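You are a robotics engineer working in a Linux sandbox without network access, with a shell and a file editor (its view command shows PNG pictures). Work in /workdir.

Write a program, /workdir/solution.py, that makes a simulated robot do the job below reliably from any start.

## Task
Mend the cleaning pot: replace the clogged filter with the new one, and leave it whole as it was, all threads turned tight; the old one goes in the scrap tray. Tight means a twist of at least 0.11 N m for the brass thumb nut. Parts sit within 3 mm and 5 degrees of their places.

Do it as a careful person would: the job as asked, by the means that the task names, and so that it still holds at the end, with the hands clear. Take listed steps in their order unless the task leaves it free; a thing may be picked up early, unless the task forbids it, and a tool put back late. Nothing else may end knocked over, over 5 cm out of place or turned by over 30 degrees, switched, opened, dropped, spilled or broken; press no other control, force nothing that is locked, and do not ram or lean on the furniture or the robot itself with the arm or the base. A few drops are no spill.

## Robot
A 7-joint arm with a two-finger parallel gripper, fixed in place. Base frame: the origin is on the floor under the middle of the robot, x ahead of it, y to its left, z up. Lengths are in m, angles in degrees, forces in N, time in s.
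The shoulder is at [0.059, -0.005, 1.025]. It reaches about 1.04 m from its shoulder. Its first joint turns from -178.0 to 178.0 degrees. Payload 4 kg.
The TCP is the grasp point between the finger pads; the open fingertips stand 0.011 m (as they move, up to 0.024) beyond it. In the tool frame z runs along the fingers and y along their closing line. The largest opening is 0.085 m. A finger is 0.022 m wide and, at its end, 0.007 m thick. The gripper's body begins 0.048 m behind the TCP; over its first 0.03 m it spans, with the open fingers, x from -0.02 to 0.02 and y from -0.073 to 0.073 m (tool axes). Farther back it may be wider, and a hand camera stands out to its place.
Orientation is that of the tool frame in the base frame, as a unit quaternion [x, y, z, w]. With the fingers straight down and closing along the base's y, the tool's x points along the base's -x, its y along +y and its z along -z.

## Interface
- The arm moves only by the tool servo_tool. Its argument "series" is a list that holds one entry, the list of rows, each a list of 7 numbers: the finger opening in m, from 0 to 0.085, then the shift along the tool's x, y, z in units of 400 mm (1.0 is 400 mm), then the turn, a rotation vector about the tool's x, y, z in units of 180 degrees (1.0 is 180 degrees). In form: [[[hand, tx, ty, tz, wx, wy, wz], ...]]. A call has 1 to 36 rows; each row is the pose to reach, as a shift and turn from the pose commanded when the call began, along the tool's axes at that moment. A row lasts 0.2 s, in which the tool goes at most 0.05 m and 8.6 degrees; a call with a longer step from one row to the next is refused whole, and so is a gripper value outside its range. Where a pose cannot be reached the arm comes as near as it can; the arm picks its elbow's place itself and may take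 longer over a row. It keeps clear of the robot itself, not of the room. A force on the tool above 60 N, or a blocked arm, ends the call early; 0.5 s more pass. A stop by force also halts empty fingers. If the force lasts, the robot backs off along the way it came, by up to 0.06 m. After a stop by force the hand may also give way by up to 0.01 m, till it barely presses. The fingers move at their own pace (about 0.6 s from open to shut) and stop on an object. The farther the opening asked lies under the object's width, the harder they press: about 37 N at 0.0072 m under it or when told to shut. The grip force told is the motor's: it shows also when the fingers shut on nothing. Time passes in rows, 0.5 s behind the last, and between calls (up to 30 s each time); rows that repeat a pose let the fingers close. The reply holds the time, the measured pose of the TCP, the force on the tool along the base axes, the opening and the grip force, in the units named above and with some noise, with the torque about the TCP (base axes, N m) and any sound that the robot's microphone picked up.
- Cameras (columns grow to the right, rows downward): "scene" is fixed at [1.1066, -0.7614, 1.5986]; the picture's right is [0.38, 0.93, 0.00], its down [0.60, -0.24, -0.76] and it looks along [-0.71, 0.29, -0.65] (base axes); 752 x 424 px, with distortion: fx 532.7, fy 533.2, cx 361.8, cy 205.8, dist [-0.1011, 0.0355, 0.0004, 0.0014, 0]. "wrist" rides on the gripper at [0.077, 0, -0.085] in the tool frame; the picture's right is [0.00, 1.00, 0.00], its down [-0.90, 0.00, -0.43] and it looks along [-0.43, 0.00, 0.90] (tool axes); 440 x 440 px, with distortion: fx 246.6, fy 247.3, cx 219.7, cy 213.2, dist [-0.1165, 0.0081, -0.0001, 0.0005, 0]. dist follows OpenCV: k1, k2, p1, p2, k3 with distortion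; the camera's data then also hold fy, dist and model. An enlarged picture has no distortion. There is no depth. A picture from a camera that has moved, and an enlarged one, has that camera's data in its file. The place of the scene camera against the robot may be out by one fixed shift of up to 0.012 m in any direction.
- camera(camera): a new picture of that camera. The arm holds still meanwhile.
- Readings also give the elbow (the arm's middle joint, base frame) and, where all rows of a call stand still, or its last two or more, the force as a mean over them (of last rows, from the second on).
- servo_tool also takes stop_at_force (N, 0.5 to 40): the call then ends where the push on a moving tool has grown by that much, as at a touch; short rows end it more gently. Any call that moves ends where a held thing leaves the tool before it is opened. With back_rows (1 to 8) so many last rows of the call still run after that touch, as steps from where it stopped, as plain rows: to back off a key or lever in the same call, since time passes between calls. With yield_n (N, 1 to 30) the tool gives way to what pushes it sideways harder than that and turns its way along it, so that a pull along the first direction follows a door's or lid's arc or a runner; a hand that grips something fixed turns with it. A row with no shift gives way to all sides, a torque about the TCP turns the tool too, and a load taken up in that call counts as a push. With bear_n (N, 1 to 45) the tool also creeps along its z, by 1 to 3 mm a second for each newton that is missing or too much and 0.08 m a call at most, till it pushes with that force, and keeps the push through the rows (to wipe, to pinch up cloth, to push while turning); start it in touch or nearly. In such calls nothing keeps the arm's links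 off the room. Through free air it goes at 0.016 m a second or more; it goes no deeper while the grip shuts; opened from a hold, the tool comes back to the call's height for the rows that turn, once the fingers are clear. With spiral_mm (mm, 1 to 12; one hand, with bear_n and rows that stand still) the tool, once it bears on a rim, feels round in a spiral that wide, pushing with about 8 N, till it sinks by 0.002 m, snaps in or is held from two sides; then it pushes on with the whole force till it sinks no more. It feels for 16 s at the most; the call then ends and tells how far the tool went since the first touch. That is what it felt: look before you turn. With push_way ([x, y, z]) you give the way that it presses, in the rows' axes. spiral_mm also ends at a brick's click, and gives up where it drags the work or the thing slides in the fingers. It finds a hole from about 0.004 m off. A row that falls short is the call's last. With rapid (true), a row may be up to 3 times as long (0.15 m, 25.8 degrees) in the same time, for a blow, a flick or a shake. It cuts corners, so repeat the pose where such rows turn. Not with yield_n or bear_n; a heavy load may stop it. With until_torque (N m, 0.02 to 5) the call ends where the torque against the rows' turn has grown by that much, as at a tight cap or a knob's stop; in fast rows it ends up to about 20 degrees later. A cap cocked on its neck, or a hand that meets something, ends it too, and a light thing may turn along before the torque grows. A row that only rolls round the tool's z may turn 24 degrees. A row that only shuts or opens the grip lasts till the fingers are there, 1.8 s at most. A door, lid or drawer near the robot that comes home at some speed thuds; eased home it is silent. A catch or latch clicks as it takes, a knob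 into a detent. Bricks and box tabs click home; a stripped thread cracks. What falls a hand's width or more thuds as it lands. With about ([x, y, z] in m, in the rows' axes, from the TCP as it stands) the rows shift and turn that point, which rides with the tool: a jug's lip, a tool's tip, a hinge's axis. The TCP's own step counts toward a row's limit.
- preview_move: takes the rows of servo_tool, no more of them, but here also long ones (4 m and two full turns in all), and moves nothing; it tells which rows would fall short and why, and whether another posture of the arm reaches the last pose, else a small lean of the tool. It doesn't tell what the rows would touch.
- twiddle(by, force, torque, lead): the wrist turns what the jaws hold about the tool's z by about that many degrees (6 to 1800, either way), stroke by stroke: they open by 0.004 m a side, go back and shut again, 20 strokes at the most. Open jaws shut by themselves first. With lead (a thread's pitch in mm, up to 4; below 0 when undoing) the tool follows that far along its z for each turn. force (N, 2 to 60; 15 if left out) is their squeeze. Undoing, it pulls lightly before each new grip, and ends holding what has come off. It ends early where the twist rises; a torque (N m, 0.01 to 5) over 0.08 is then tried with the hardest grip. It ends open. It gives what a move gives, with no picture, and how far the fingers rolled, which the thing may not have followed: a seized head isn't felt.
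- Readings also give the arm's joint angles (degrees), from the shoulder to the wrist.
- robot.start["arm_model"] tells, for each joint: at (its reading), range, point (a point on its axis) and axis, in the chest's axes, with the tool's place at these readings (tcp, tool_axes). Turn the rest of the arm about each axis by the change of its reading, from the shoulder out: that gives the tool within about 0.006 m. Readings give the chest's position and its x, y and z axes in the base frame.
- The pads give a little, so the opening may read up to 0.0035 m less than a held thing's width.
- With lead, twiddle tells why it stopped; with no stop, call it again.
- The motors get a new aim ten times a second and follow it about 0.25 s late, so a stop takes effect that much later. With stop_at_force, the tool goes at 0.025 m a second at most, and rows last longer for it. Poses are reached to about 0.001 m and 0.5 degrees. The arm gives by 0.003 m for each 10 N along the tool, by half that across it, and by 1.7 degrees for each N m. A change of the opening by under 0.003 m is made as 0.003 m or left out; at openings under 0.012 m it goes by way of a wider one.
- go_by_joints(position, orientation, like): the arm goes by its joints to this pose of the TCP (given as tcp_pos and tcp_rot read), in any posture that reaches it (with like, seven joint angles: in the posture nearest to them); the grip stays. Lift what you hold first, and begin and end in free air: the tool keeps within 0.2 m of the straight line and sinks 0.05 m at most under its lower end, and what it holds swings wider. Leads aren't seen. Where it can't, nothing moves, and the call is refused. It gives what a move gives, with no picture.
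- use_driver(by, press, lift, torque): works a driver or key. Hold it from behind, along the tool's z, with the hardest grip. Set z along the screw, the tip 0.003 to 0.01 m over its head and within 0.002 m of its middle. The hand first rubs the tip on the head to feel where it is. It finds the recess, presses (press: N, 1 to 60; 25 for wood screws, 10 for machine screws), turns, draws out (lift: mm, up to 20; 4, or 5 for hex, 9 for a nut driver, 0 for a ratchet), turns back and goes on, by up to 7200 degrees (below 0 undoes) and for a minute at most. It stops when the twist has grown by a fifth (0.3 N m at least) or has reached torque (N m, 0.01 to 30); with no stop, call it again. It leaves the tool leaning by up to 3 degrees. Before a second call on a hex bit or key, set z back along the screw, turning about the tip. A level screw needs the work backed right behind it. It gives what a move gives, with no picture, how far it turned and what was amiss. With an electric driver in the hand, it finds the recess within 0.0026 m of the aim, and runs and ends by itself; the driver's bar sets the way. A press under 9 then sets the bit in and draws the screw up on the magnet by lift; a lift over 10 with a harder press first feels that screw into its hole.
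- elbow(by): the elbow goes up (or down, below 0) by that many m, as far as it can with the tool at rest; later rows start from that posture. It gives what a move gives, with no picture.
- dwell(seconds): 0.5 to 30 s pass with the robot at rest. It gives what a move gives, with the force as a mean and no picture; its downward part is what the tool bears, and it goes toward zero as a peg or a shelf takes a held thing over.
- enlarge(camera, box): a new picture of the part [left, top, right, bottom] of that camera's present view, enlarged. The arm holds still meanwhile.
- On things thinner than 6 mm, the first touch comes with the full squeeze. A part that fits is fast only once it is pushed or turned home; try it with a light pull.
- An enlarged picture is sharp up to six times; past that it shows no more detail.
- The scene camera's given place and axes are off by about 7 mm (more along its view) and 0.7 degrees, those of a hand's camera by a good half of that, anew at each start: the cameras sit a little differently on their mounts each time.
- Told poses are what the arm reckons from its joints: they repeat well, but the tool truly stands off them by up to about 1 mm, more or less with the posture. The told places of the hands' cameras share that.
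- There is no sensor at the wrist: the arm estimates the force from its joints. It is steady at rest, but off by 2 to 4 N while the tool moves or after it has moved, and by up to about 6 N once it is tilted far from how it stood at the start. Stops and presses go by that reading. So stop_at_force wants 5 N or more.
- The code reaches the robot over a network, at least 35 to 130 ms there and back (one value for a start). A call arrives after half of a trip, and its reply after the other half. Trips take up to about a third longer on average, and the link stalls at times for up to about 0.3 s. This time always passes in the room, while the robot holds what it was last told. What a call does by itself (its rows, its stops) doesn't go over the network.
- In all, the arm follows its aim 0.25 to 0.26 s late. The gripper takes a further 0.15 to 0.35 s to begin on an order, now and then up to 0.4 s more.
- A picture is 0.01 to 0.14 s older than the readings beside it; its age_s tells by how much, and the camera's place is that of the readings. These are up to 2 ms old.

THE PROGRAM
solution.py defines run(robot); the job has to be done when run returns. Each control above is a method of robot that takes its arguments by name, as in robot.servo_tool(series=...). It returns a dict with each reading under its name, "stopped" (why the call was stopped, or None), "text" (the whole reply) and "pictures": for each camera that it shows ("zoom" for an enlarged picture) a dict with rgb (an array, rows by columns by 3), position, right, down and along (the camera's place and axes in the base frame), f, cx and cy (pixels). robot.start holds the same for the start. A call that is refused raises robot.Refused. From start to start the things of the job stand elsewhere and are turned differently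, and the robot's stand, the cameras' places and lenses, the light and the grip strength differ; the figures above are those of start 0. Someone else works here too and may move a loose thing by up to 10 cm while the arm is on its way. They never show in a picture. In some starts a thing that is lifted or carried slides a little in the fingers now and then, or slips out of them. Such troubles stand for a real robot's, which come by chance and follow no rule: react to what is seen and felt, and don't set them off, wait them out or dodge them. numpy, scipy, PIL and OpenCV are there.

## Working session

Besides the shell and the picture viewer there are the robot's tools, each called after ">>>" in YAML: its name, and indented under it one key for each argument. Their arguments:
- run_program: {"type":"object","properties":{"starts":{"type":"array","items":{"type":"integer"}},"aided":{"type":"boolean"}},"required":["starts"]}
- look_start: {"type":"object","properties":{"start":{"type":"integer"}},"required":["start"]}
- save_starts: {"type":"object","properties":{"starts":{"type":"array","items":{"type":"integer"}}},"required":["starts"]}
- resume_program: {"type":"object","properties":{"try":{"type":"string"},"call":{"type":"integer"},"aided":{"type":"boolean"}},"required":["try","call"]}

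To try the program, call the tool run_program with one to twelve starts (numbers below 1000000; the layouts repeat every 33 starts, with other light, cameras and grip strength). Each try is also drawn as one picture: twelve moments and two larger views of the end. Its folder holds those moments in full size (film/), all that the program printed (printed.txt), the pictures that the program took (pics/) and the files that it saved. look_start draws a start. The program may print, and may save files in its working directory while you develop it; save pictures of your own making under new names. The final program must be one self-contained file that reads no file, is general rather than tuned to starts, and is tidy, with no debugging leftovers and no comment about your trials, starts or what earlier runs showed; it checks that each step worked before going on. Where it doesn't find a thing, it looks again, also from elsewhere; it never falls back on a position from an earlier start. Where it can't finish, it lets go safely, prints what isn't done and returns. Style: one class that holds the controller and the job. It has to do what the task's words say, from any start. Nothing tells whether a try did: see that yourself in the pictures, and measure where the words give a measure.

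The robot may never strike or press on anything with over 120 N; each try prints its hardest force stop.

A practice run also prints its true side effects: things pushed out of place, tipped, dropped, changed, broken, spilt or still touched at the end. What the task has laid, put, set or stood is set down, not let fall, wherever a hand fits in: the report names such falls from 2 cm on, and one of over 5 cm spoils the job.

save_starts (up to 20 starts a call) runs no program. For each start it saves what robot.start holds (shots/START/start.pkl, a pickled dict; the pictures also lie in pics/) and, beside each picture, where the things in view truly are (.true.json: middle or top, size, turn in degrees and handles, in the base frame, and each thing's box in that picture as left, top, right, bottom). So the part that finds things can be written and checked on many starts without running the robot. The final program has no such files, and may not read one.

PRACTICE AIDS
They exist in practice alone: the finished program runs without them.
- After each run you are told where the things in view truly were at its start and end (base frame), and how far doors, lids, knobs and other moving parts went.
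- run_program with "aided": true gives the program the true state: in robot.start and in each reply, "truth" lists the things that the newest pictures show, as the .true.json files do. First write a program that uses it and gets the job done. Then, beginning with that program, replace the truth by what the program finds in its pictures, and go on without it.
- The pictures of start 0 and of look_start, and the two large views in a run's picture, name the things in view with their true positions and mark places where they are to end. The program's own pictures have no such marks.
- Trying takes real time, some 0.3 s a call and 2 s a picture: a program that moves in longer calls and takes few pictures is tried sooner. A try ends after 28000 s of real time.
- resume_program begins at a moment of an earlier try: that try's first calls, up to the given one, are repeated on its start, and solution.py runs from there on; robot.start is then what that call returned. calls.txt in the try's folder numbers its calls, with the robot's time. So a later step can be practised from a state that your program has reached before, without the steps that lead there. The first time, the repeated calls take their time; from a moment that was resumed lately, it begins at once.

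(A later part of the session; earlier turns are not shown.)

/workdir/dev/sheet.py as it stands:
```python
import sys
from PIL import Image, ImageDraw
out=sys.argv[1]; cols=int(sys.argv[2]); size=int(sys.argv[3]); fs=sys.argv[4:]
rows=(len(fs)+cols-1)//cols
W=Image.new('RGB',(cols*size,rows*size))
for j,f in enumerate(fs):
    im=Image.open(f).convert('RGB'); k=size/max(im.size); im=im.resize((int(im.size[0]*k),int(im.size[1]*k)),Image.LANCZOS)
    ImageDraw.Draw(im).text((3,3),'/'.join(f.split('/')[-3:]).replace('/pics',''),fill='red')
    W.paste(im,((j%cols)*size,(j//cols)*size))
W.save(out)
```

```bash
cd /workdir/runs/010_start0; sed -e 's/| joint angles[^|]*//' -e 's/| tcp_rot[^|]*//' -e 's/| ft_torque[^|]*//' printed.txt | grep -v -e 'scrap tray' -e 'new filter' -e 'cleaning pot'; cd /workdir; python3 dev/sheet.py pics/s.png 5 360 runs/010_start0/pics/*zoom.png
```

```text
== lift | clock: 215.9 | tcp_pos: [0.3321, -0.6393, 0.9284] | force: [0.0, -0.8, -1.7] | opening: 0.0264 | grip_force: 36.6 | STOP None
      blue filter guard [0.333, -0.64, 0.843] -129.0 0 [0.828, 0.858]
      brass thumb nut [0.333, -0.64, 0.907] -92.0 0 [0.899, 0.915]
== over | clock: 218.8 | tcp_pos: [0.3214, -0.5949, 0.929] | force: [3.1, 0.8, -1.8] | opening: 0.0264 | grip_force: 36.4 | out of reach, approached as far as the arm can: row 7 (row 7: joint 7 at its end (1 is at the shoulder); short by 0.009 m and 10.0 degrees) | STOP None
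      blue filter guard [0.333, -0.64, 0.843] -129.0 0 [0.828, 0.858]
      brass thumb nut [0.324, -0.595, 0.908] -47.0 1 [0.9, 0.916]
      clogged filter [0.333, -0.64, 0.841] -129.0 0 [0.828, 0.854]
== low | clock: 219.6 | tcp_pos: [0.3205, -0.594, 0.9274] | force: [3.1, -0.3, -1.9] | opening: 0.0264 | grip_force: 37.0 | out of reach, approached as far as the arm can: row 1 (row 1: joint 7 at its end (1 is at the shoulder); short by 0.014 m and 8.0 degrees) | STOP None
== touch | clock: 470.5 | tcp_pos: [0.2295, -0.4718, 0.7704] | force: [0.8, -0.2, 0.5] | opening: 0.0256 | grip_force: 37.1 | out of reach, approached as far as the arm can: row 2 (row 2: joint 7 at its end (1 is at the shoulder); short by 0.003 m and 3.0 degrees) | stopped in row 2: the force on the tool changed by as much as was asked; the commanded pose now lies on the row's line, as far along as the tool got | STOP stopped in row 2: the force on the tool changed by as much as was asked; the commanded pose now lies on the row's line, as far along as the tool got
      blue filter guard [0.333, -0.64, 0.843] -129.0 0 [0.828, 0.858]
      brass thumb nut [0.231, -0.475, 0.749] -25.0 8 [0.739, 0.759]
      clogged filter [0.333, -0.64, 0.841] -129.0 0 [0.828, 0.854]
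== open | clock: 472.3 | tcp_pos: [0.2291, -0.4722, 0.7705] | force: [0.6, 0.1, -1.2] | mean force: [0.72, 0.22, -1.02] | opening: 0.0448 | grip_force: 0.0 | STOP None
== up | clock: 473.1 | tcp_pos: [0.2291, -0.4723, 0.7705] | force: [0.6, 0.1, -1.2] | opening: 0.0448 | grip_force: 0.0 | out of reach, approached as far as the arm can: row 1 (row 1: joint 7 at its end (1 is at the shoulder); short by 0.021 m and 8.0 degrees) | STOP None
== over guard | clock: 474.3 | tcp_pos: [0.2291, -0.4722, 0.7705] | force: [0.6, 0.1, -1.3] | opening: 0.0595 | grip_force: 0.0 | out of reach, approached as far as the arm can: row 1 (row 1: joint 7 at its end (1 is at the shoulder); short by 0.029 m and 8.0 degrees) | STOP None
Traceback (most recent call last):
  File "solution.py", line 75, in run
    b.zoom([*ax, 0.855], 0.03)
    ~~~~~~^^^^^^^^^^^^^^^^^^^^
  File "solution.py", line 50, in zoom
    return s.note(s.robot.enlarge(camera=cam, box=[int(u-h), int(v-h), int(u+h), int(v+h)]))
                  ~~~~~~~~~~~~~~~^^^^^^^^^^^^^^^^^^^^^^^^^^^^^^^^^^^^^^^^^^^^^^^^^^^^^^^^^^
Refused: -26 is not a number from 0 to 440
```

View /workdir/pics/s.png

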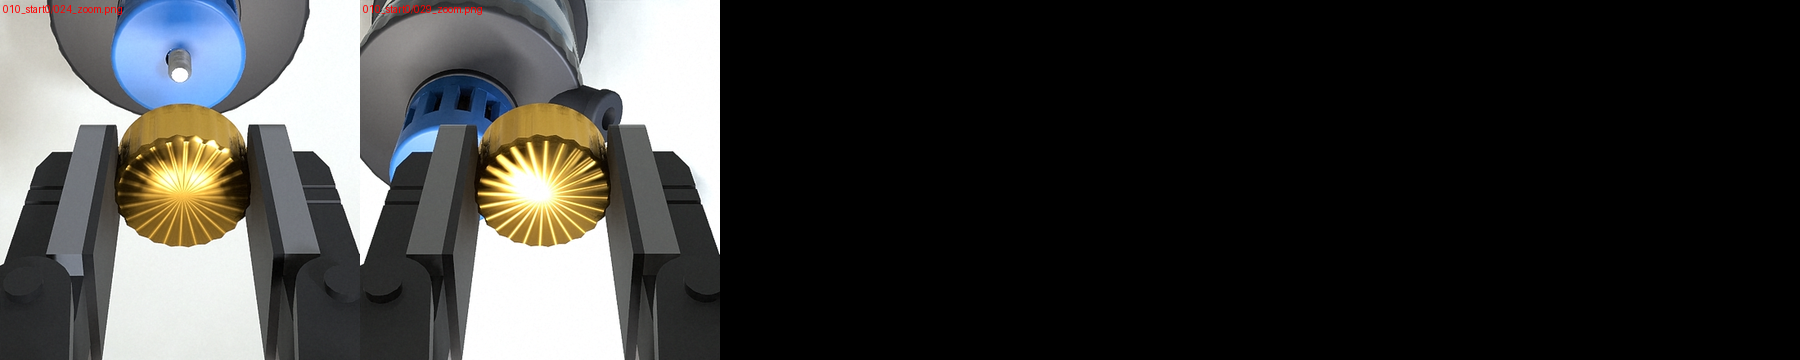

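```bash
cd /workdir; cat > dev/base.py <<'E'
import numpy as np, cv2, pickle, time
from scipy.spatial.transform import Rotation as Rot
UP = np.array([0, 0, 1.0])

def frame(yaw, lean=(0, 0)):
    """Tool axes: fingers down, turned by yaw, tips leaning toward the horizontal vector lean (degrees)."""
    tilt = Rot.from_rotvec([lean[1], -lean[0], 0], degrees=True)
    return (tilt * Rot.from_euler('z', yaw, degrees=True)).as_matrix() @ np.diag([-1.0, 1.0, -1.0])

def wrap(a): return (a + 180) % 360 - 180

class B:
    def __init__(s, robot):
        s.robot = robot; s.r = robot.start; s.hand = min(s.r['opening'], 0.085)
        s.sh = np.array([0.06, 0, 1.025]); s.log = []
    def note(s, r):
        if 'tcp_pos' in r: s.r = r
        return r
    @property
    def p(s): return np.array(s.r['tcp_pos'])
    @property
    def R(s): return Rot.from_quat(s.r['tcp_rot']).as_matrix()
    def heading(s, p): return np.degrees(np.arctan2(p[1] - s.sh[1], p[0] - s.sh[0]))
    def att(s):
        z = s.R[:, 2]; h = np.hypot(z[0], z[1])
        lean = z[:2] / max(h, 1e-9) * np.degrees(np.arctan2(h, -z[2]))
        M = frame(0, lean).T @ s.R
        yaw = -np.degrees(np.arctan2(M[1, 0], M[0, 0]))
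        guess = s.r['joint angles'][6] + s.heading(s.p) + 180
        return guess + wrap(yaw - guess), lean
    def reach(s, p, lean):
        out = (p - s.sh)[:2]; out = out / np.linalg.norm(out); lean = np.array(lean, float)
        for k in range(280):
            l = lean + out * k * 0.25
            if np.linalg.norm(p - 0.3095 * frame(0, l)[:, 2] - s.sh) <= 0.729: break
        return l
    def show(s, tag):
        r = s.r; y, l = s.att()
        print('==', tag, 't', r['clock'], 'p', r['tcp_pos'], 'yaw %.1f' % y, 'lean', l.round(2), 'F', r.get('mean force', r['force']), 'T', r['ft_torque'], 'o', r['opening'], r['grip_force'], 'q4,7', r['joint angles'][3], r['joint angles'][6],
              ' | '.join(l for l in r['text'].split('\n') if not l.startswith(('chest', 'elbow', 'joint', 'clock', 'tcp', 'force', 'mean f', 'ft_', 'opening', 'grip_f'))))
    def move(s, p, yaw=None, lean=(0, 0), hand=None, step=0.04, hold=0, turn=8.0, **kw):
        if hand is not None: s.hand = hand
        p = np.array(p, float); p0 = s.p; y0, l0 = s.att(); yaw = y0 if yaw is None else yaw
        l1 = s.reach(p, lean)
        n = max(1, int(np.ceil(max(np.linalg.norm(p - p0) / step, (abs(yaw - y0) + np.linalg.norm(l1 - l0)) / turn))))
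        poses = []
        for k in np.arange(1, n + 1) / n:
            q = p0 + (p - p0) * k
            poses.append((q, frame(y0 + (yaw - y0) * k, s.reach(q, l0 + (l1 - l0) * k))))
        poses += [poses[-1]] * hold
        P, R = s.p, s.R
        while poses:
            rows = []
            for q, M in poses[:36]:
                w = Rot.from_matrix(R.T @ M).as_rotvec(degrees=True)
                if np.linalg.norm(w) > 165: break
                rows.append([s.hand, *(R.T @ (q - P) / 0.4), *(w / 180)])
            s.note(s.robot.servo_tool(series=[[[float(x) for x in r] for r in rows]], **kw))
            if s.r['stopped'] or 'out of reach' in s.r['text']: break
            P, R = poses[len(rows) - 1]; poses = poses[len(rows):]
        return s.r
    def grip(s, w, n=1):
        s.hand = w
        return s.note(s.robot.servo_tool(series=[[[w, 0, 0, 0, 0, 0, 0]] * n]))
    def proj(s, pic, P):
        d = np.array(P) - pic['position']
        x, y, z = d @ pic['right'], d @ pic['down'], d @ pic['along']
        x /= z; y /= z; r2 = x*x+y*y; k = pic.get('dist', [0]*5)
        g = 1 + k[0]*r2 + k[1]*r2*r2
        return np.array([pic['cx'] + pic['f']*x*g, pic['cy'] + pic.get('fy', pic['f'])*y*g])
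    def keep(s, tag, r):
        s.log.append(dict(tag=tag, pic=list(r['pictures'].values())[0], truth=r.get('truth'), r={k: v for k, v in s.r.items() if k != 'pictures'}))
        pickle.dump(s.log, open('log.pkl', 'wb'))
        return r
    def cam(s, tag, cam='wrist'): return s.keep(tag, s.robot.camera(camera=cam))
    def zoom(s, tag, P, half, cam='wrist'):
        if cam == 'wrist':
            R = s.R
            pic = dict(f=246.6, fy=247.3, cx=219.7, cy=213.2, dist=[-0.1165, 0.0081], position=s.p + R @ [0.077, 0, -0.085], right=R @ [0, 1, 0], down=R @ [-0.9031, 0, -0.4294], along=R @ [-0.4294, 0, 0.9031]); W = H = 440
        else: pic = s.robot.start['pictures'].get('scene') or s.robot.camera(camera='scene')['pictures']['scene']; W, H = 752, 424
        u, v = s.proj(pic, P); h = half * pic['f'] / np.linalg.norm(np.array(P) - pic['position'])
        box = [int(np.clip(u-h, 0, W-20)), int(np.clip(v-h, 0, H-20)), int(np.clip(u+h, 20, W)), int(np.clip(v+h, 20, H))]
        return s.keep(tag, s.robot.enlarge(camera=cam, box=box))
    def things(s, r, names=('nut', 'guard', 'filter', 'pot')):
        for t in r.get('truth', []):
            if any(t['name'].endswith(n) for n in names): print('     ', t['name'], t.get('centre'), t.get('yaw'), t.get('tilt'))
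        return {t['name']: t for t in r.get('truth', [])}
E
cat > dev/e6.py <<'E'
def run(robot):
    b = B(robot)
    T = {t['name']: t for t in robot.start['truth']}
    nut = np.array(T['brass thumb nut']['centre']); fil = np.array(T['new filter']['centre'])
    y = b.heading(nut) + 180
    b.move(nut + [0, 0, 0.13], y); b.show('high')
    b.cam('high')
    b.zoom('grip', b.p + [0, 0, 0.07], 0.14, 'scene')
    b.move(nut + [0, 0, 0.055], y); b.show('near')
    b.note(robot.dwell(seconds=1)); b.show('dwell')
    b.zoom('c0', nut - [0,0,0.015], 0.04)
    b.move(nut + [0, 0, 0.055], y+100); b.show('near')
    b.zoom('c1', nut - [0,0,0.015], 0.04)
    b.zoom('grip', b.p + [0, 0, 0.07], 0.14, 'scene')
    b.move(nut + [0, 0, 0.055], y-100); b.show('near')
    b.zoom('c2', nut - [0,0,0.015], 0.04)
    b.move(nut + [0, 0, 0.055], y, hand=0.0); b.show('near')
    for i in range(3):
        b.move(nut + [0, 0, 0.040], y); b.show('corr')
    b.move(nut + [0, 0, 0.020], y, step=0.002, stop_at_force=6); b.show('touch')
    b.note(robot.dwell(seconds=0.5)); b.show('dwell')
    b.zoom('touch', nut, 0.04)
    b.move(nut + [0, 0, 0.075], y, hand=0.085); b.show('up')
    y = b.heading(fil) + 180
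    b.move([*fil[:2], 0.94], y); b.show('fil')
    b.things(b.cam('fil'))
    b.zoom('fil', fil, 0.04)
E
cat dev/base.py dev/e6.py > solution.py
```

```text
(no output)
```

>>> run_program:
  starts: [1,2,9,21,28,14]
  aided: true

```text
start 1: the program ran to its end; ended at 27 s after 23 calls; force stops 0; side effects: none; picture: runs/011_start1/film.png
truly, at the start (base frame, m): cleaning pot middle [0.29, -0.44, 0.803], turned -173.0 degrees; new filter middle [0.401, -0.489, 0.753], turned -83.0 degrees; blue filter guard middle [0.287, -0.44, 0.843], turned -173.0 degrees; brass thumb nut middle [0.287, -0.44, 0.866], turned -173.0 degrees; clogged filter middle [0.287, -0.44, 0.841], turned -173.0 degrees; scrap tray top [0.121, -0.494, 0.744], turned -178.0 degrees
truly, at the end (base frame, m): cleaning pot middle [0.29, -0.44, 0.803], turned -173.0 degrees; new filter middle [0.401, -0.489, 0.753], turned -83.0 degrees; blue filter guard middle [0.287, -0.44, 0.843], turned -173.0 degrees; brass thumb nut middle [0.287, -0.44, 0.866], turned -173.0 degrees; clogged filter middle [0.287, -0.44, 0.841], turned -173.0 degrees; scrap tray top [0.121, -0.494, 0.744], turned -178.0 degrees; scrap tray middle [0.121, -0.494, 0.749], turned -178.0 degrees
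== high t 3.5 p [0.2868, -0.4409, 0.996] yaw 117.3 lean [-0.14  0.22] F [1.0, 2.8, 1.4] T [-0.26, 0.2, -0.06] o 0.0853 0.0 q4,7 79.1 0.0 
== near t 4.6 p [0.288, -0.4394, 0.9212] yaw 117.2 lean [ 0.14 -0.22] F [1.4, 1.1, -0.8] T [-0.03, 0.11, 0.01] o 0.0853 0.1 q4,7 87.8 -0.1 
== dwell t 6.1 p [0.2876, -0.4397, 0.9215] yaw 117.2 lean [ 0.17 -0.37] F [1.16, 0.61, -0.9] T [0.08, 0.05, 0.01] o 0.0853 0.1 q4,7 87.9 -0.1 
== near t 9.3 p [0.2871, -0.4399, 0.9201] yaw 217.2 lean [ 0.04 -0.11] F [1.6, 0.3, -0.9] T [0.09, 0.1, -0.16] o 0.0853 0.1 q4,7 87.1 86.6 
== near t 15.9 p [0.2869, -0.4401, 0.9217] yaw 17.4 lean [0.1  0.13] F [-0.2, -0.7, -1.6] T [0.04, 0.0, -0.11] o 0.0853 0.0 q4,7 88.0 -87.0 
== near t 19.2 p [0.2867, -0.4398, 0.921] yaw 117.1 lean [-0.35  0.08] F [1.2, 0.1, -0.4] T [0.09, 0.18, -0.13] o 0.0 34.3 q4,7 87.4 -0.5 
== corr t 20.1 p [0.2869, -0.4398, 0.9056] yaw 117.6 lean [0.31 0.08] F [-0.3, 1.0, 0.6] T [-0.01, -0.01, -0.09] o 0.0 34.6 q4,7 88.9 0.5 
== corr t 20.9 p [0.287, -0.44, 0.9059] yaw 117.1 lean [-0.02 -0.26] F [-0.3, 1.0, 0.0] T [0.01, 0.01, -0.14] o 0.0 34.3 q4,7 88.9 -0.5 
== corr t 21.6 p [0.2878, -0.4402, 0.9063] yaw 117.5 lean [0.12 0.2 ] F [-1.2, 1.6, -0.9] T [-0.05, -0.14, -0.16] o 0.0 34.3 q4,7 88.5 0.3 
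== touch t 23.7 p [0.2868, -0.4406, 0.8979] yaw 117.5 lean [0.06 0.1 ] F [0.1, 1.4, 0.5] T [-0.03, 0.02, -0.13] o 0.0 35.0 q4,7 89.2 0.4 stopped in row 8: the force on the tool changed by as much as was asked; the commanded pose now lies on the row's line, as far along as the tool got
== dwell t 24.8 p [0.2869, -0.4406, 0.8979] yaw 117.5 lean [0.06 0.1 ] F [0.2, 1.37, 0.11] T [-0.01, 0.02, -0.13] o 0.0 34.4 q4,7 89.2 0.4 
== up t 25.7 p [0.2877, -0.4394, 0.9416] yaw 117.0 lean [-0.18 -0.29] F [1.9, -0.1, 0.2] T [0.17, 0.14, -0.03] o 0.0853 1.3 q4,7 85.8 -0.5 
== fil t 27.1 p [0.4012, -0.4888, 0.9388] yaw 125.4 lean [-0.3   0.41] F [1.6, -0.1, -1.8] T [0.14, 0.16, -0.19] o 0.0847 0.1 q4,7 59.8 0.2 
      cleaning pot [0.29, -0.44, 0.803] -173.0 0
      new filter [0.401, -0.489, 0.753] -83.0 0
      blue filter guard [0.287, -0.44, 0.843] -173.0 0
      brass thumb nut [0.287, -0.44, 0.866] -173.0 0
      clogged filter [0.287, -0.44, 0.841] -173.0 0

start 2: the program ran to its end; ended at 29 s after 23 calls; force stops 0; side effects: none; picture: runs/011_start2/film.png
truly, at the start (base frame, m): cleaning pot middle [0.374, -0.55, 0.803], turned -175.0 degrees; new filter middle [0.378, -0.633, 0.753], turned -79.0 degrees; blue filter guard middle [0.371, -0.55, 0.843], turned -175.0 degrees; brass thumb nut middle [0.371, -0.55, 0.866], turned -175.0 degrees; scrap tray top [0.093, -0.604, 0.744], turned 169.0 degrees
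truly, at the end (base frame, m): cleaning pot middle [0.374, -0.55, 0.803], turned -175.0 degrees; new filter middle [0.378, -0.633, 0.753], turned -79.0 degrees; blue filter guard middle [0.371, -0.55, 0.843], turned -175.0 degrees; brass thumb nut middle [0.371, -0.55, 0.866], turned -175.0 degrees; clogged filter middle [0.371, -0.55, 0.841], turned -175.0 degrees; scrap tray top [0.093, -0.604, 0.744], turned 169.0 degrees; scrap tray middle [0.093, -0.604, 0.749], turned 169.0 degrees
== high t 3.6 p [0.3711, -0.5501, 0.9968] yaw 119.8 lean [-0.14  0.21] F [-1.1, 0.4, 1.5] T [-0.05, -0.07, -0.07] o 0.0852 0.0 q4,7 39.5 -0.3 
== near t 4.8 p [0.3699, -0.5505, 0.9206] yaw 119.1 lean [ 0.24 -0.27] F [-2.3, 0.2, 2.2] T [-0.11, -0.35, -0.17] o 0.0852 0.1 q4,7 51.7 -1.8 
== dwell t 6.4 p [0.3702, -0.5502, 0.9204] yaw 119.1 lean [ 0.3  -0.17] F [-2.15, 0.61, 1.44] T [-0.11, -0.42, -0.1] o 0.0852 0.1 q4,7 51.9 -1.8 
== near t 9.8 p [0.3713, -0.5502, 0.9208] yaw 219.7 lean [-0.29  0.14] F [-1.3, 2.2, 0.7] T [-0.25, -0.16, -0.13] o 0.0852 0.0 q4,7 50.0 90.8 
== near t 16.6 p [0.3716, -0.5496, 0.9206] yaw 19.0 lean [ 0.25 -0.08] F [-2.2, 0.5, 0.9] T [-0.09, -0.31, -0.04] o 0.0852 0.1 q4,7 52.3 -92.7 
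== near t 20.0 p [0.3707, -0.55, 0.9217] yaw 120.0 lean [-0.11 -0.2 ] F [-2.3, 2.4, 1.9] T [-0.25, -0.26, -0.07] o 0.0 30.6 q4,7 51.3 -0.6 
== corr t 20.9 p [0.3703, -0.5497, 0.9054] yaw 119.3 lean [-0.21 -0.14] F [-2.0, 0.8, 0.4] T [-0.06, -0.24, -0.04] o 0.0 30.8 q4,7 53.1 -1.2 
== corr t 21.7 p [0.3715, -0.55, 0.9065] yaw 119.3 lean [0.43 0.28] F [-2.5, 0.2, 0.2] T [0.04, -0.37, -0.02] o 0.0 31.0 q4,7 52.4 -0.9 
== corr t 22.6 p [0.3708, -0.5501, 0.9056] yaw 119.4 lean [-0.21 -0.14] F [-1.8, 0.1, 0.6] T [0.06, -0.23, -0.01] o 0.0 30.7 q4,7 52.9 -1.2 
== touch t 24.8 p [0.371, -0.5502, 0.8978] yaw 119.4 lean [-0.16 -0.04] F [-1.8, 1.2, 2.1] T [0.0, -0.19, 0.1] o 0.0 30.6 q4,7 53.6 -1.2 stopped in row 8: the force on the tool changed by as much as was asked; the commanded pose now lies on the row's line, as far along as the tool got
== dwell t 25.9 p [0.3711, -0.5504, 0.8978] yaw 119.4 lean [-0.06 -0.1 ] F [-1.59, 0.9, 1.67] T [-0.01, -0.2, 0.1] o 0.0 30.5 q4,7 53.7 -1.2 
== up t 27.0 p [0.3706, -0.5496, 0.9405] yaw 119.7 lean [-0.1   0.06] F [-1.3, 2.9, 0.1] T [-0.35, -0.18, -0.04] o 0.0852 0.5 q4,7 48.9 -0.6 
== fil t 28.5 p [0.378, -0.6328, 0.9409] yaw 116.7 lean [ 1.33 -2.43] F [-2.6, 2.2, 0.6] T [-0.37, -0.46, -0.02] o 0.0848 0.1 q4,7 15.2 0.0 
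      cleaning pot [0.374, -0.55, 0.803] -175.0 0
      new filter [0.378, -0.633, 0.753] -79.0 0
      blue filter guard [0.371, -0.55, 0.843] -175.0 0
      brass thumb nut [0.371, -0.55, 0.866] -175.0 0
      clogged filter [0.371, -0.55, 0.841] -175.0 0

start 9: the program ran to its end; ended at 28 s after 23 calls; force stops 0; side effects: none; picture: runs/011_start9/film.png
truly, at the start (base frame, m): cleaning pot middle [0.329, -0.62, 0.803], turned 120.0 degrees; new filter middle [0.454, -0.554, 0.753], turned -98.0 degrees; blue filter guard middle [0.327, -0.617, 0.843], turned 120.0 degrees; brass thumb nut middle [0.327, -0.617, 0.866], turned 120.0 degrees; clogged filter middle [0.327, -0.617, 0.841], turned 120.0 degrees; scrap tray top [0.162, -0.504, 0.744], turned 162.0 degrees; scrap tray middle [0.162, -0.504, 0.749], turned 162.0 degrees
truly, at the end (base frame, m): cleaning pot middle [0.329, -0.62, 0.803], turned 120.0 degrees; new filter middle [0.454, -0.554, 0.753], turned -98.0 degrees; blue filter guard middle [0.327, -0.617, 0.843], turned 120.0 degrees; brass thumb nut middle [0.327, -0.617, 0.866], turned 120.0 degrees; clogged filter middle [0.327, -0.617, 0.841], turned 120.0 degrees; scrap tray top [0.162, -0.504, 0.744], turned 162.0 degrees; scrap tray middle [0.162, -0.504, 0.749], turned 162.0 degrees
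== high t 3.6 p [0.3266, -0.6168, 0.9966] yaw 113.7 lean [-0.03  0.16] F [1.8, 0.0, -0.2] T [0.04, 0.07, 0.0] o 0.0851 0.1 q4,7 14.0 -1.6 
== near t 4.8 p [0.327, -0.6178, 0.9228] yaw 113.0 lean [ 0.   -0.41] F [1.7, -1.3, 0.2] T [0.42, 0.24, -0.12] o 0.0851 0.1 q4,7 34.3 -4.7 
== dwell t 6.4 p [0.327, -0.6176, 0.9209] yaw 113.0 lean [ 0.06 -0.32] F [1.65, -0.74, 0.49] T [0.33, 0.22, -0.11] o 0.0851 0.2 q4,7 34.4 -4.7 
== near t 9.7 p [0.3269, -0.6169, 0.9206] yaw 213.7 lean [-0.11 -0.03] F [1.4, -0.9, 0.3] T [0.3, 0.07, -0.01] o 0.0851 0.0 q4,7 33.9 91.6 
== near t 16.2 p [0.3277, -0.617, 0.9215] yaw 13.4 lean [ 0.24 -0.09] F [1.9, -1.1, -1.2] T [0.23, 0.25, -0.01] o 0.0851 0.0 q4,7 34.5 -99.9 
== near t 19.7 p [0.3266, -0.6166, 0.9207] yaw 113.4 lean [-0.26  0.44] F [0.8, -0.5, 0.6] T [0.07, 0.03, 0.05] o 0.0 27.4 q4,7 32.9 -4.7 
== corr t 20.5 p [0.3267, -0.6179, 0.9068] yaw 113.4 lean [-0.09 -0.35] F [1.1, -0.5, 0.5] T [0.16, 0.17, 0.0] o 0.0 28.4 q4,7 36.6 -5.2 
== corr t 21.2 p [0.3271, -0.6165, 0.9051] yaw 113.4 lean [0.13 0.19] F [1.4, -0.4, 0.3] T [0.17, 0.22, 0.0] o 0.0 28.1 q4,7 36.2 -5.1 
== corr t 22.0 p [0.3267, -0.6171, 0.9061] yaw 113.3 lean [0.13 0.19] F [0.8, 0.1, -0.3] T [0.12, 0.17, 0.07] o 0.0 27.9 q4,7 35.8 -5.0 
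== touch t 24.2 p [0.3273, -0.6171, 0.8978] yaw 113.4 lean [0.13 0.19] F [1.3, 0.9, 2.6] T [-0.02, 0.15, 0.0] o 0.0 28.2 q4,7 36.9 -5.1 stopped in row 8: the force on the tool changed by as much as was asked; the commanded pose now lies on the row's line, as far along as the tool got
== dwell t 25.3 p [0.3274, -0.617, 0.8978] yaw 113.4 lean [-0.03 -0.25] F [1.54, 0.52, 1.79] T [0.04, 0.12, 0.0] o 0.0 28.2 q4,7 37.8 -5.4 
== up t 26.5 p [0.3274, -0.6168, 0.9403] yaw 113.3 lean [-0.32 -0.07] F [1.7, -0.7, -0.4] T [0.17, 0.22, -0.05] o 0.0851 0.1 q4,7 30.3 -4.3 
== fil t 28.1 p [0.4534, -0.5535, 0.9408] yaw 125.2 lean [0.05 0.1 ] F [1.8, -0.6, 0.0] T [0.11, 0.11, -0.06] o 0.0851 0.1 q4,7 26.4 -3.8 
      cleaning pot [0.329, -0.62, 0.803] 120.0 0
      new filter [0.454, -0.554, 0.753] -98.0 0
      blue filter guard [0.327, -0.617, 0.843] 120.0 0
      brass thumb nut [0.327, -0.617, 0.866] 120.0 0
      clogged filter [0.327, -0.617, 0.841] 120.0 0

start 21: the program ran to its end; ended at 30 s after 23 calls; force stops 0; side effects: none; picture: runs/011_start21/film.png
truly, at the start (base frame, m): cleaning pot middle [0.355, -0.514, 0.803], turned 175.0 degrees; new filter middle [0.533, -0.596, 0.753], turned -84.0 degrees; blue filter guard middle [0.352, -0.513, 0.843], turned 175.0 degrees; brass thumb nut middle [0.352, -0.513, 0.866], turned 175.0 degrees; scrap tray top [0.217, -0.568, 0.744], turned -179.0 degrees; scrap tray middle [0.217, -0.568, 0.749], turned -179.0 degrees
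truly, at the end (base frame, m): cleaning pot middle [0.355, -0.514, 0.803], turned 175.0 degrees; new filter middle [0.533, -0.596, 0.753], turned -84.0 degrees; blue filter guard middle [0.352, -0.513, 0.843], turned 175.0 degrees; brass thumb nut middle [0.352, -0.513, 0.866], turned 175.0 degrees; clogged filter middle [0.352, -0.513, 0.841], turned 175.0 degrees; scrap tray top [0.217, -0.568, 0.744], turned -179.0 degrees; scrap tray middle [0.217, -0.568, 0.749], turned -179.0 degrees; blue t-shirt middle [0.951, -0.659, 0.779], its own corners (two of the hem, then the upper outer ends) [[0.956, -0.578, 0.746], [0.974, -0.654, 0.745], [0.853, -0.675, 0.745], [1.024, -0.598, 0.747]], the middle of its top edge [0.898, -0.751, 0.746], 17% lying open
== high t 3.6 p [0.3522, -0.5129, 0.9965] yaw 119.7 lean [-0.1   0.06] F [0.6, -0.3, 0.1] T [-0.09, 0.05, -0.03] o 0.0852 0.0 q4,7 54.3 -8.6 
== near t 5.2 p [0.3516, -0.5131, 0.9203] yaw 119.6 lean [-0.1   0.06] F [-1.0, -0.6, -0.4] T [-0.02, -0.34, 0.03] o 0.0852 0.0 q4,7 63.7 -10.0 
== dwell t 6.9 p [0.3517, -0.5132, 0.9205] yaw 119.6 lean [-0.06 -0.1 ] F [-0.95, -0.62, -0.15] T [-0.04, -0.31, 0.03] o 0.0852 0.1 q4,7 63.7 -9.9 
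== near t 10.3 p [0.3521, -0.5132, 0.921] yaw 219.8 lean [ 0.15 -0.07] F [0.3, 0.4, 0.0] T [-0.1, -0.12, 0.04] o 0.0852 0.0 q4,7 63.4 79.8 
== near t 17.1 p [0.3524, -0.5125, 0.9211] yaw 19.5 lean [0.09 0.13] F [-0.3, -0.4, 0.8] T [-0.13, -0.1, 0.12] o 0.0852 0.0 q4,7 64.2 -99.6 
== near t 20.5 p [0.3516, -0.5136, 0.921] yaw 119.7 lean [-0.1   0.06] F [0.3, -0.5, -0.3] T [0.08, -0.05, -0.01] o 0.0 28.2 q4,7 63.4 -9.9 
== corr t 21.3 p [0.352, -0.5129, 0.9061] yaw 119.6 lean [-0.1   0.06] F [-0.3, 0.0, 0.8] T [0.03, -0.19, 0.08] o 0.0 27.7 q4,7 64.9 -10.3 
== corr t 22.2 p [0.3521, -0.5128, 0.9059] yaw 119.6 lean [-0.1   0.06] F [-0.2, 0.2, 0.5] T [-0.01, -0.18, 0.09] o 0.0 28.5 q4,7 65.0 -10.3 
== corr t 23.0 p [0.3519, -0.5128, 0.906] yaw 119.5 lean [ 0.24 -0.27] F [0.0, 0.9, 0.2] T [-0.14, -0.11, 0.08] o 0.0 28.5 q4,7 65.7 -10.3 
== touch t 25.4 p [0.3523, -0.5128, 0.8979] yaw 119.5 lean [ 0.3  -0.17] F [-0.6, -0.5, 1.2] T [0.0, -0.23, 0.13] o 0.0 28.5 q4,7 66.3 -10.4 stopped in row 8: the force on the tool changed by as much as was asked; the commanded pose now lies on the row's line, as far along as the tool got
== dwell t 26.5 p [0.3522, -0.5131, 0.898] yaw 119.7 lean [ 0.1  -0.06] F [-0.23, -0.26, 0.18] T [-0.1, -0.05, -0.03] o 0.0 27.5 q4,7 66.0 -10.1 
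== up t 28.2 p [0.3519, -0.5129, 0.9411] yaw 119.9 lean [ 0.08 -0.31] F [0.2, -0.5, -1.9] T [0.07, -0.04, -0.07] o 0.0852 0.0 q4,7 62.1 -9.1 
== fil t 30.1 p [0.5324, -0.5959, 0.9377] yaw 128.3 lean [ 7.3  -9.15] F [-0.9, 0.4, -0.3] T [-0.18, -0.19, 0.02] o 0.0852 0.1 q4,7 12.4 -2.2 
      cleaning pot [0.355, -0.514, 0.803] 175.0 0
      new filter [0.533, -0.596, 0.753] -84.0 0
      blue filter guard [0.352, -0.513, 0.843] 175.0 0
      brass thumb nut [0.352, -0.513, 0.866] 175.0 0
      clogged filter [0.352, -0.513, 0.841] 175.0 0

start 28: the program ran to its end; ended at 29 s after 23 calls; force stops 0; side effects: none; picture: runs/011_start28/film.png
truly, at the start (base frame, m): cleaning pot middle [0.391, -0.568, 0.803], turned 172.0 degrees; new filter middle [0.522, -0.644, 0.753], turned -122.0 degrees; blue filter guard middle [0.388, -0.568, 0.843], turned 172.0 degrees; brass thumb nut middle [0.388, -0.568, 0.866], turned 172.0 degrees; clogged filter middle [0.388, -0.568, 0.841], turned 172.0 degrees; scrap tray top [0.221, -0.597, 0.744], turned 177.0 degrees; scrap tray middle [0.221, -0.597, 0.749], turned 177.0 degrees
truly, at the end (base frame, m): cleaning pot middle [0.391, -0.568, 0.803], turned 172.0 degrees; new filter middle [0.522, -0.644, 0.753], turned -122.0 degrees; blue filter guard middle [0.388, -0.568, 0.843], turned 172.0 degrees; brass thumb nut middle [0.388, -0.568, 0.866], turned 172.0 degrees; clogged filter middle [0.388, -0.568, 0.841], turned 172.0 degrees; scrap tray top [0.221, -0.597, 0.744], turned 177.0 degrees; scrap tray middle [0.221, -0.597, 0.749], turned 177.0 degrees
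== high t 3.8 p [0.3881, -0.5676, 0.9956] yaw 120.3 lean [-0.2   0.11] F [-0.1, -0.2, -0.5] T [-0.12, 0.06, 0.02] o 0.0853 0.1 q4,7 27.8 0.0 
== near t 5.0 p [0.3888, -0.5683, 0.9228] yaw 120.0 lean [-0.02 -0.26] F [0.9, 0.1, 1.5] T [0.11, 0.15, 0.04] o 0.0853 0.0 q4,7 42.0 -0.3 
== dwell t 6.6 p [0.3885, -0.568, 0.9221] yaw 120.0 lean [-0.02 -0.26] F [1.16, 0.0, 0.6] T [0.13, 0.15, -0.05] o 0.0853 0.0 q4,7 42.2 -0.3 
== near t 9.9 p [0.3876, -0.569, 0.9204] yaw 219.9 lean [ 0.29 -0.14] F [0.3, 0.6, 0.5] T [0.0, 0.11, 0.06] o 0.0853 0.1 q4,7 41.8 93.0 
== near t 16.5 p [0.388, -0.5679, 0.9207] yaw 19.8 lean [-0.02  0.11] F [-0.2, 0.0, -0.2] T [-0.16, -0.11, -0.06] o 0.0853 0.0 q4,7 42.3 -94.4 
== near t 19.8 p [0.3884, -0.5675, 0.9212] yaw 120.1 lean [-0.26  0.02] F [0.4, 0.6, 1.1] T [-0.3, 0.09, -0.12] o 0.0 20.6 q4,7 41.4 -0.3 
== corr t 20.6 p [0.3883, -0.5683, 0.9066] yaw 120.0 lean [0.27 0.24] F [-0.3, 0.1, 0.0] T [-0.11, -0.2, 0.01] o 0.0 20.3 q4,7 43.4 -0.1 
== corr t 21.4 p [0.3876, -0.5686, 0.9056] yaw 120.0 lean [-0.16 -0.04] F [0.2, 0.0, 0.7] T [-0.07, -0.08, 0.01] o 0.0 20.1 q4,7 43.7 -0.3 
== corr t 22.2 p [0.3881, -0.567, 0.9058] yaw 120.0 lean [-0.16 -0.04] F [-0.2, -0.3, -0.1] T [0.09, -0.12, -0.02] o 0.0 20.2 q4,7 44.1 -0.4 
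== touch t 24.2 p [0.3885, -0.5677, 0.898] yaw 120.0 lean [-0.16 -0.04] F [0.3, -0.8, 1.5] T [0.19, 0.06, 0.05] o 0.0 20.3 q4,7 44.9 -0.4 stopped in row 7: the force on the tool changed by as much as was asked; the commanded pose now lies on the row's line, as far along as the tool got
== dwell t 25.3 p [0.3883, -0.5678, 0.898] yaw 120.0 lean [-0.11 -0.2 ] F [0.0, -0.9, 0.88] T [0.19, 0.06, 0.05] o 0.0 19.9 q4,7 44.9 -0.4 
== up t 26.9 p [0.3877, -0.5673, 0.9405] yaw 120.0 lean [0.21 0.14] F [0.0, 0.0, 0.4] T [-0.03, -0.02, -0.08] o 0.0853 0.0 q4,7 39.5 0.0 
== fil t 29.1 p [0.5221, -0.6452, 0.9416] yaw 125.6 lean [ 10.5  -14.58] F [-0.2, -0.2, 0.1] T [0.01, 0.24, -0.05] o 0.0853 0.1 q4,7 14.8 0.1 
      cleaning pot [0.391, -0.568, 0.803] 172.0 0
      new filter [0.522, -0.644, 0.753] -122.0 0
      blue filter guard [0.388, -0.568, 0.843] 172.0 0
      brass thumb nut [0.388, -0.568, 0.866] 172.0 0
      clogged filter [0.388, -0.568, 0.841] 172.0 0

start 14: the program ran to its end; ended at 29 s after 23 calls; force stops 0; side effects: none; picture: runs/011_start14/film.png
truly, at the start (base frame, m): cleaning pot middle [0.299, -0.556, 0.803], turned -175.0 degrees; new filter middle [0.417, -0.568, 0.753], turned -59.0 degrees; blue filter guard middle [0.295, -0.556, 0.843], turned -175.0 degrees; brass thumb nut middle [0.295, -0.556, 0.866], turned -175.0 degrees; clogged filter middle [0.295, -0.556, 0.841], turned -175.0 degrees; scrap tray top [0.146, -0.551, 0.744], turned -149.0 degrees
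truly, at the end (base frame, m): cleaning pot middle [0.299, -0.556, 0.803], turned -175.0 degrees; new filter middle [0.417, -0.568, 0.753], turned -59.0 degrees; blue filter guard middle [0.295, -0.556, 0.843], turned -175.0 degrees; scrap tray top [0.146, -0.551, 0.744], turned -149.0 degrees; scrap tray middle [0.146, -0.551, 0.749], turned -149.0 degrees
== high t 3.6 p [0.295, -0.5565, 0.9961] yaw 113.0 lean [0.09 0.35] F [1.5, -0.8, 2.0] T [0.02, 0.34, -0.08] o 0.0852 0.1 q4,7 50.4 4.4 
== near t 4.9 p [0.2952, -0.5565, 0.9219] yaw 112.8 lean [ 0.1  -0.48] F [0.4, -1.3, 1.0] T [0.13, 0.03, 0.05] o 0.0852 0.0 q4,7 61.0 4.7 
== dwell t 6.5 p [0.2948, -0.5561, 0.9215] yaw 112.7 lean [ 0.06 -0.32] F [1.43, -1.06, -0.4] T [0.09, 0.09, 0.06] o 0.0852 0.1 q4,7 61.1 4.8 
== near t 10.0 p [0.2955, -0.556, 0.9204] yaw 213.1 lean [-0.14  0.08] F [1.3, 0.4, 1.1] T [-0.17, 0.18, 0.0] o 0.0852 0.1 q4,7 59.9 94.8 
== near t 16.8 p [0.2956, -0.5556, 0.921] yaw 12.9 lean [ 0.05 -0.46] F [1.1, 0.0, 0.9] T [0.03, 0.03, -0.1] o 0.0852 0.0 q4,7 61.9 -85.2 
== near t 20.2 p [0.2941, -0.5564, 0.9212] yaw 112.8 lean [0.19 0.29] F [2.3, -0.8, 1.5] T [0.09, 0.24, 0.01] o 0.0 29.4 q4,7 60.3 5.0 
== corr t 21.0 p [0.2953, -0.5556, 0.9059] yaw 112.8 lean [-0.22 -0.13] F [1.4, 0.5, 1.0] T [-0.05, 0.22, 0.09] o 0.0 29.9 q4,7 62.3 4.8 
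== corr t 21.8 p [0.2951, -0.5568, 0.9058] yaw 113.0 lean [-0.06  0.32] F [1.1, 0.2, -0.1] T [-0.16, 0.01, -0.02] o 0.0 29.4 q4,7 61.5 5.1 
== corr t 22.6 p [0.2946, -0.5554, 0.9068] yaw 112.8 lean [ 0.13 -0.22] F [0.6, 0.1, 0.4] T [0.11, -0.05, 0.0] o 0.0 29.8 q4,7 62.7 5.0 
== touch t 24.9 p [0.2952, -0.5562, 0.8973] yaw 112.8 lean [ 0.03 -0.16] F [-0.1, 0.6, 1.4] T [-0.05, -0.02, 0.15] o 0.0 30.1 q4,7 63.1 5.1 stopped in row 8: the force on the tool changed by as much as was asked; the commanded pose now lies on the row's line, as far along as the tool got
== dwell t 26.1 p [0.2952, -0.5564, 0.8973] yaw 112.8 lean [ 0.03 -0.16] F [0.23, 0.44, 0.95] T [-0.08, 0.0, 0.15] o 0.0 30.0 q4,7 63.1 5.1 
== up t 27.2 p [0.2945, -0.5557, 0.9411] yaw 112.8 lean [-0.16 -0.03] F [0.3, 0.3, 1.7] T [-0.11, -0.01, 0.04] o 0.0856 0.6 q4,7 58.7 4.6 
== fil t 28.6 p [0.4174, -0.5669, 0.94] yaw 122.6 lean [-0.09  0.31] F [1.9, -0.9, 1.4] T [0.02, 0.17, -0.01] o 0.0852 0.1 q4,7 31.7 3.0 
      cleaning pot [0.299, -0.556, 0.803] -175.0 0
      new filter [0.417, -0.568, 0.753] -59.0 0
      blue filter guard [0.295, -0.556, 0.843] -175.0 0
      brass thumb nut [0.295, -0.556, 0.866] -175.0 0
      clogged filter [0.295, -0.556, 0.841] -175.0 0
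```

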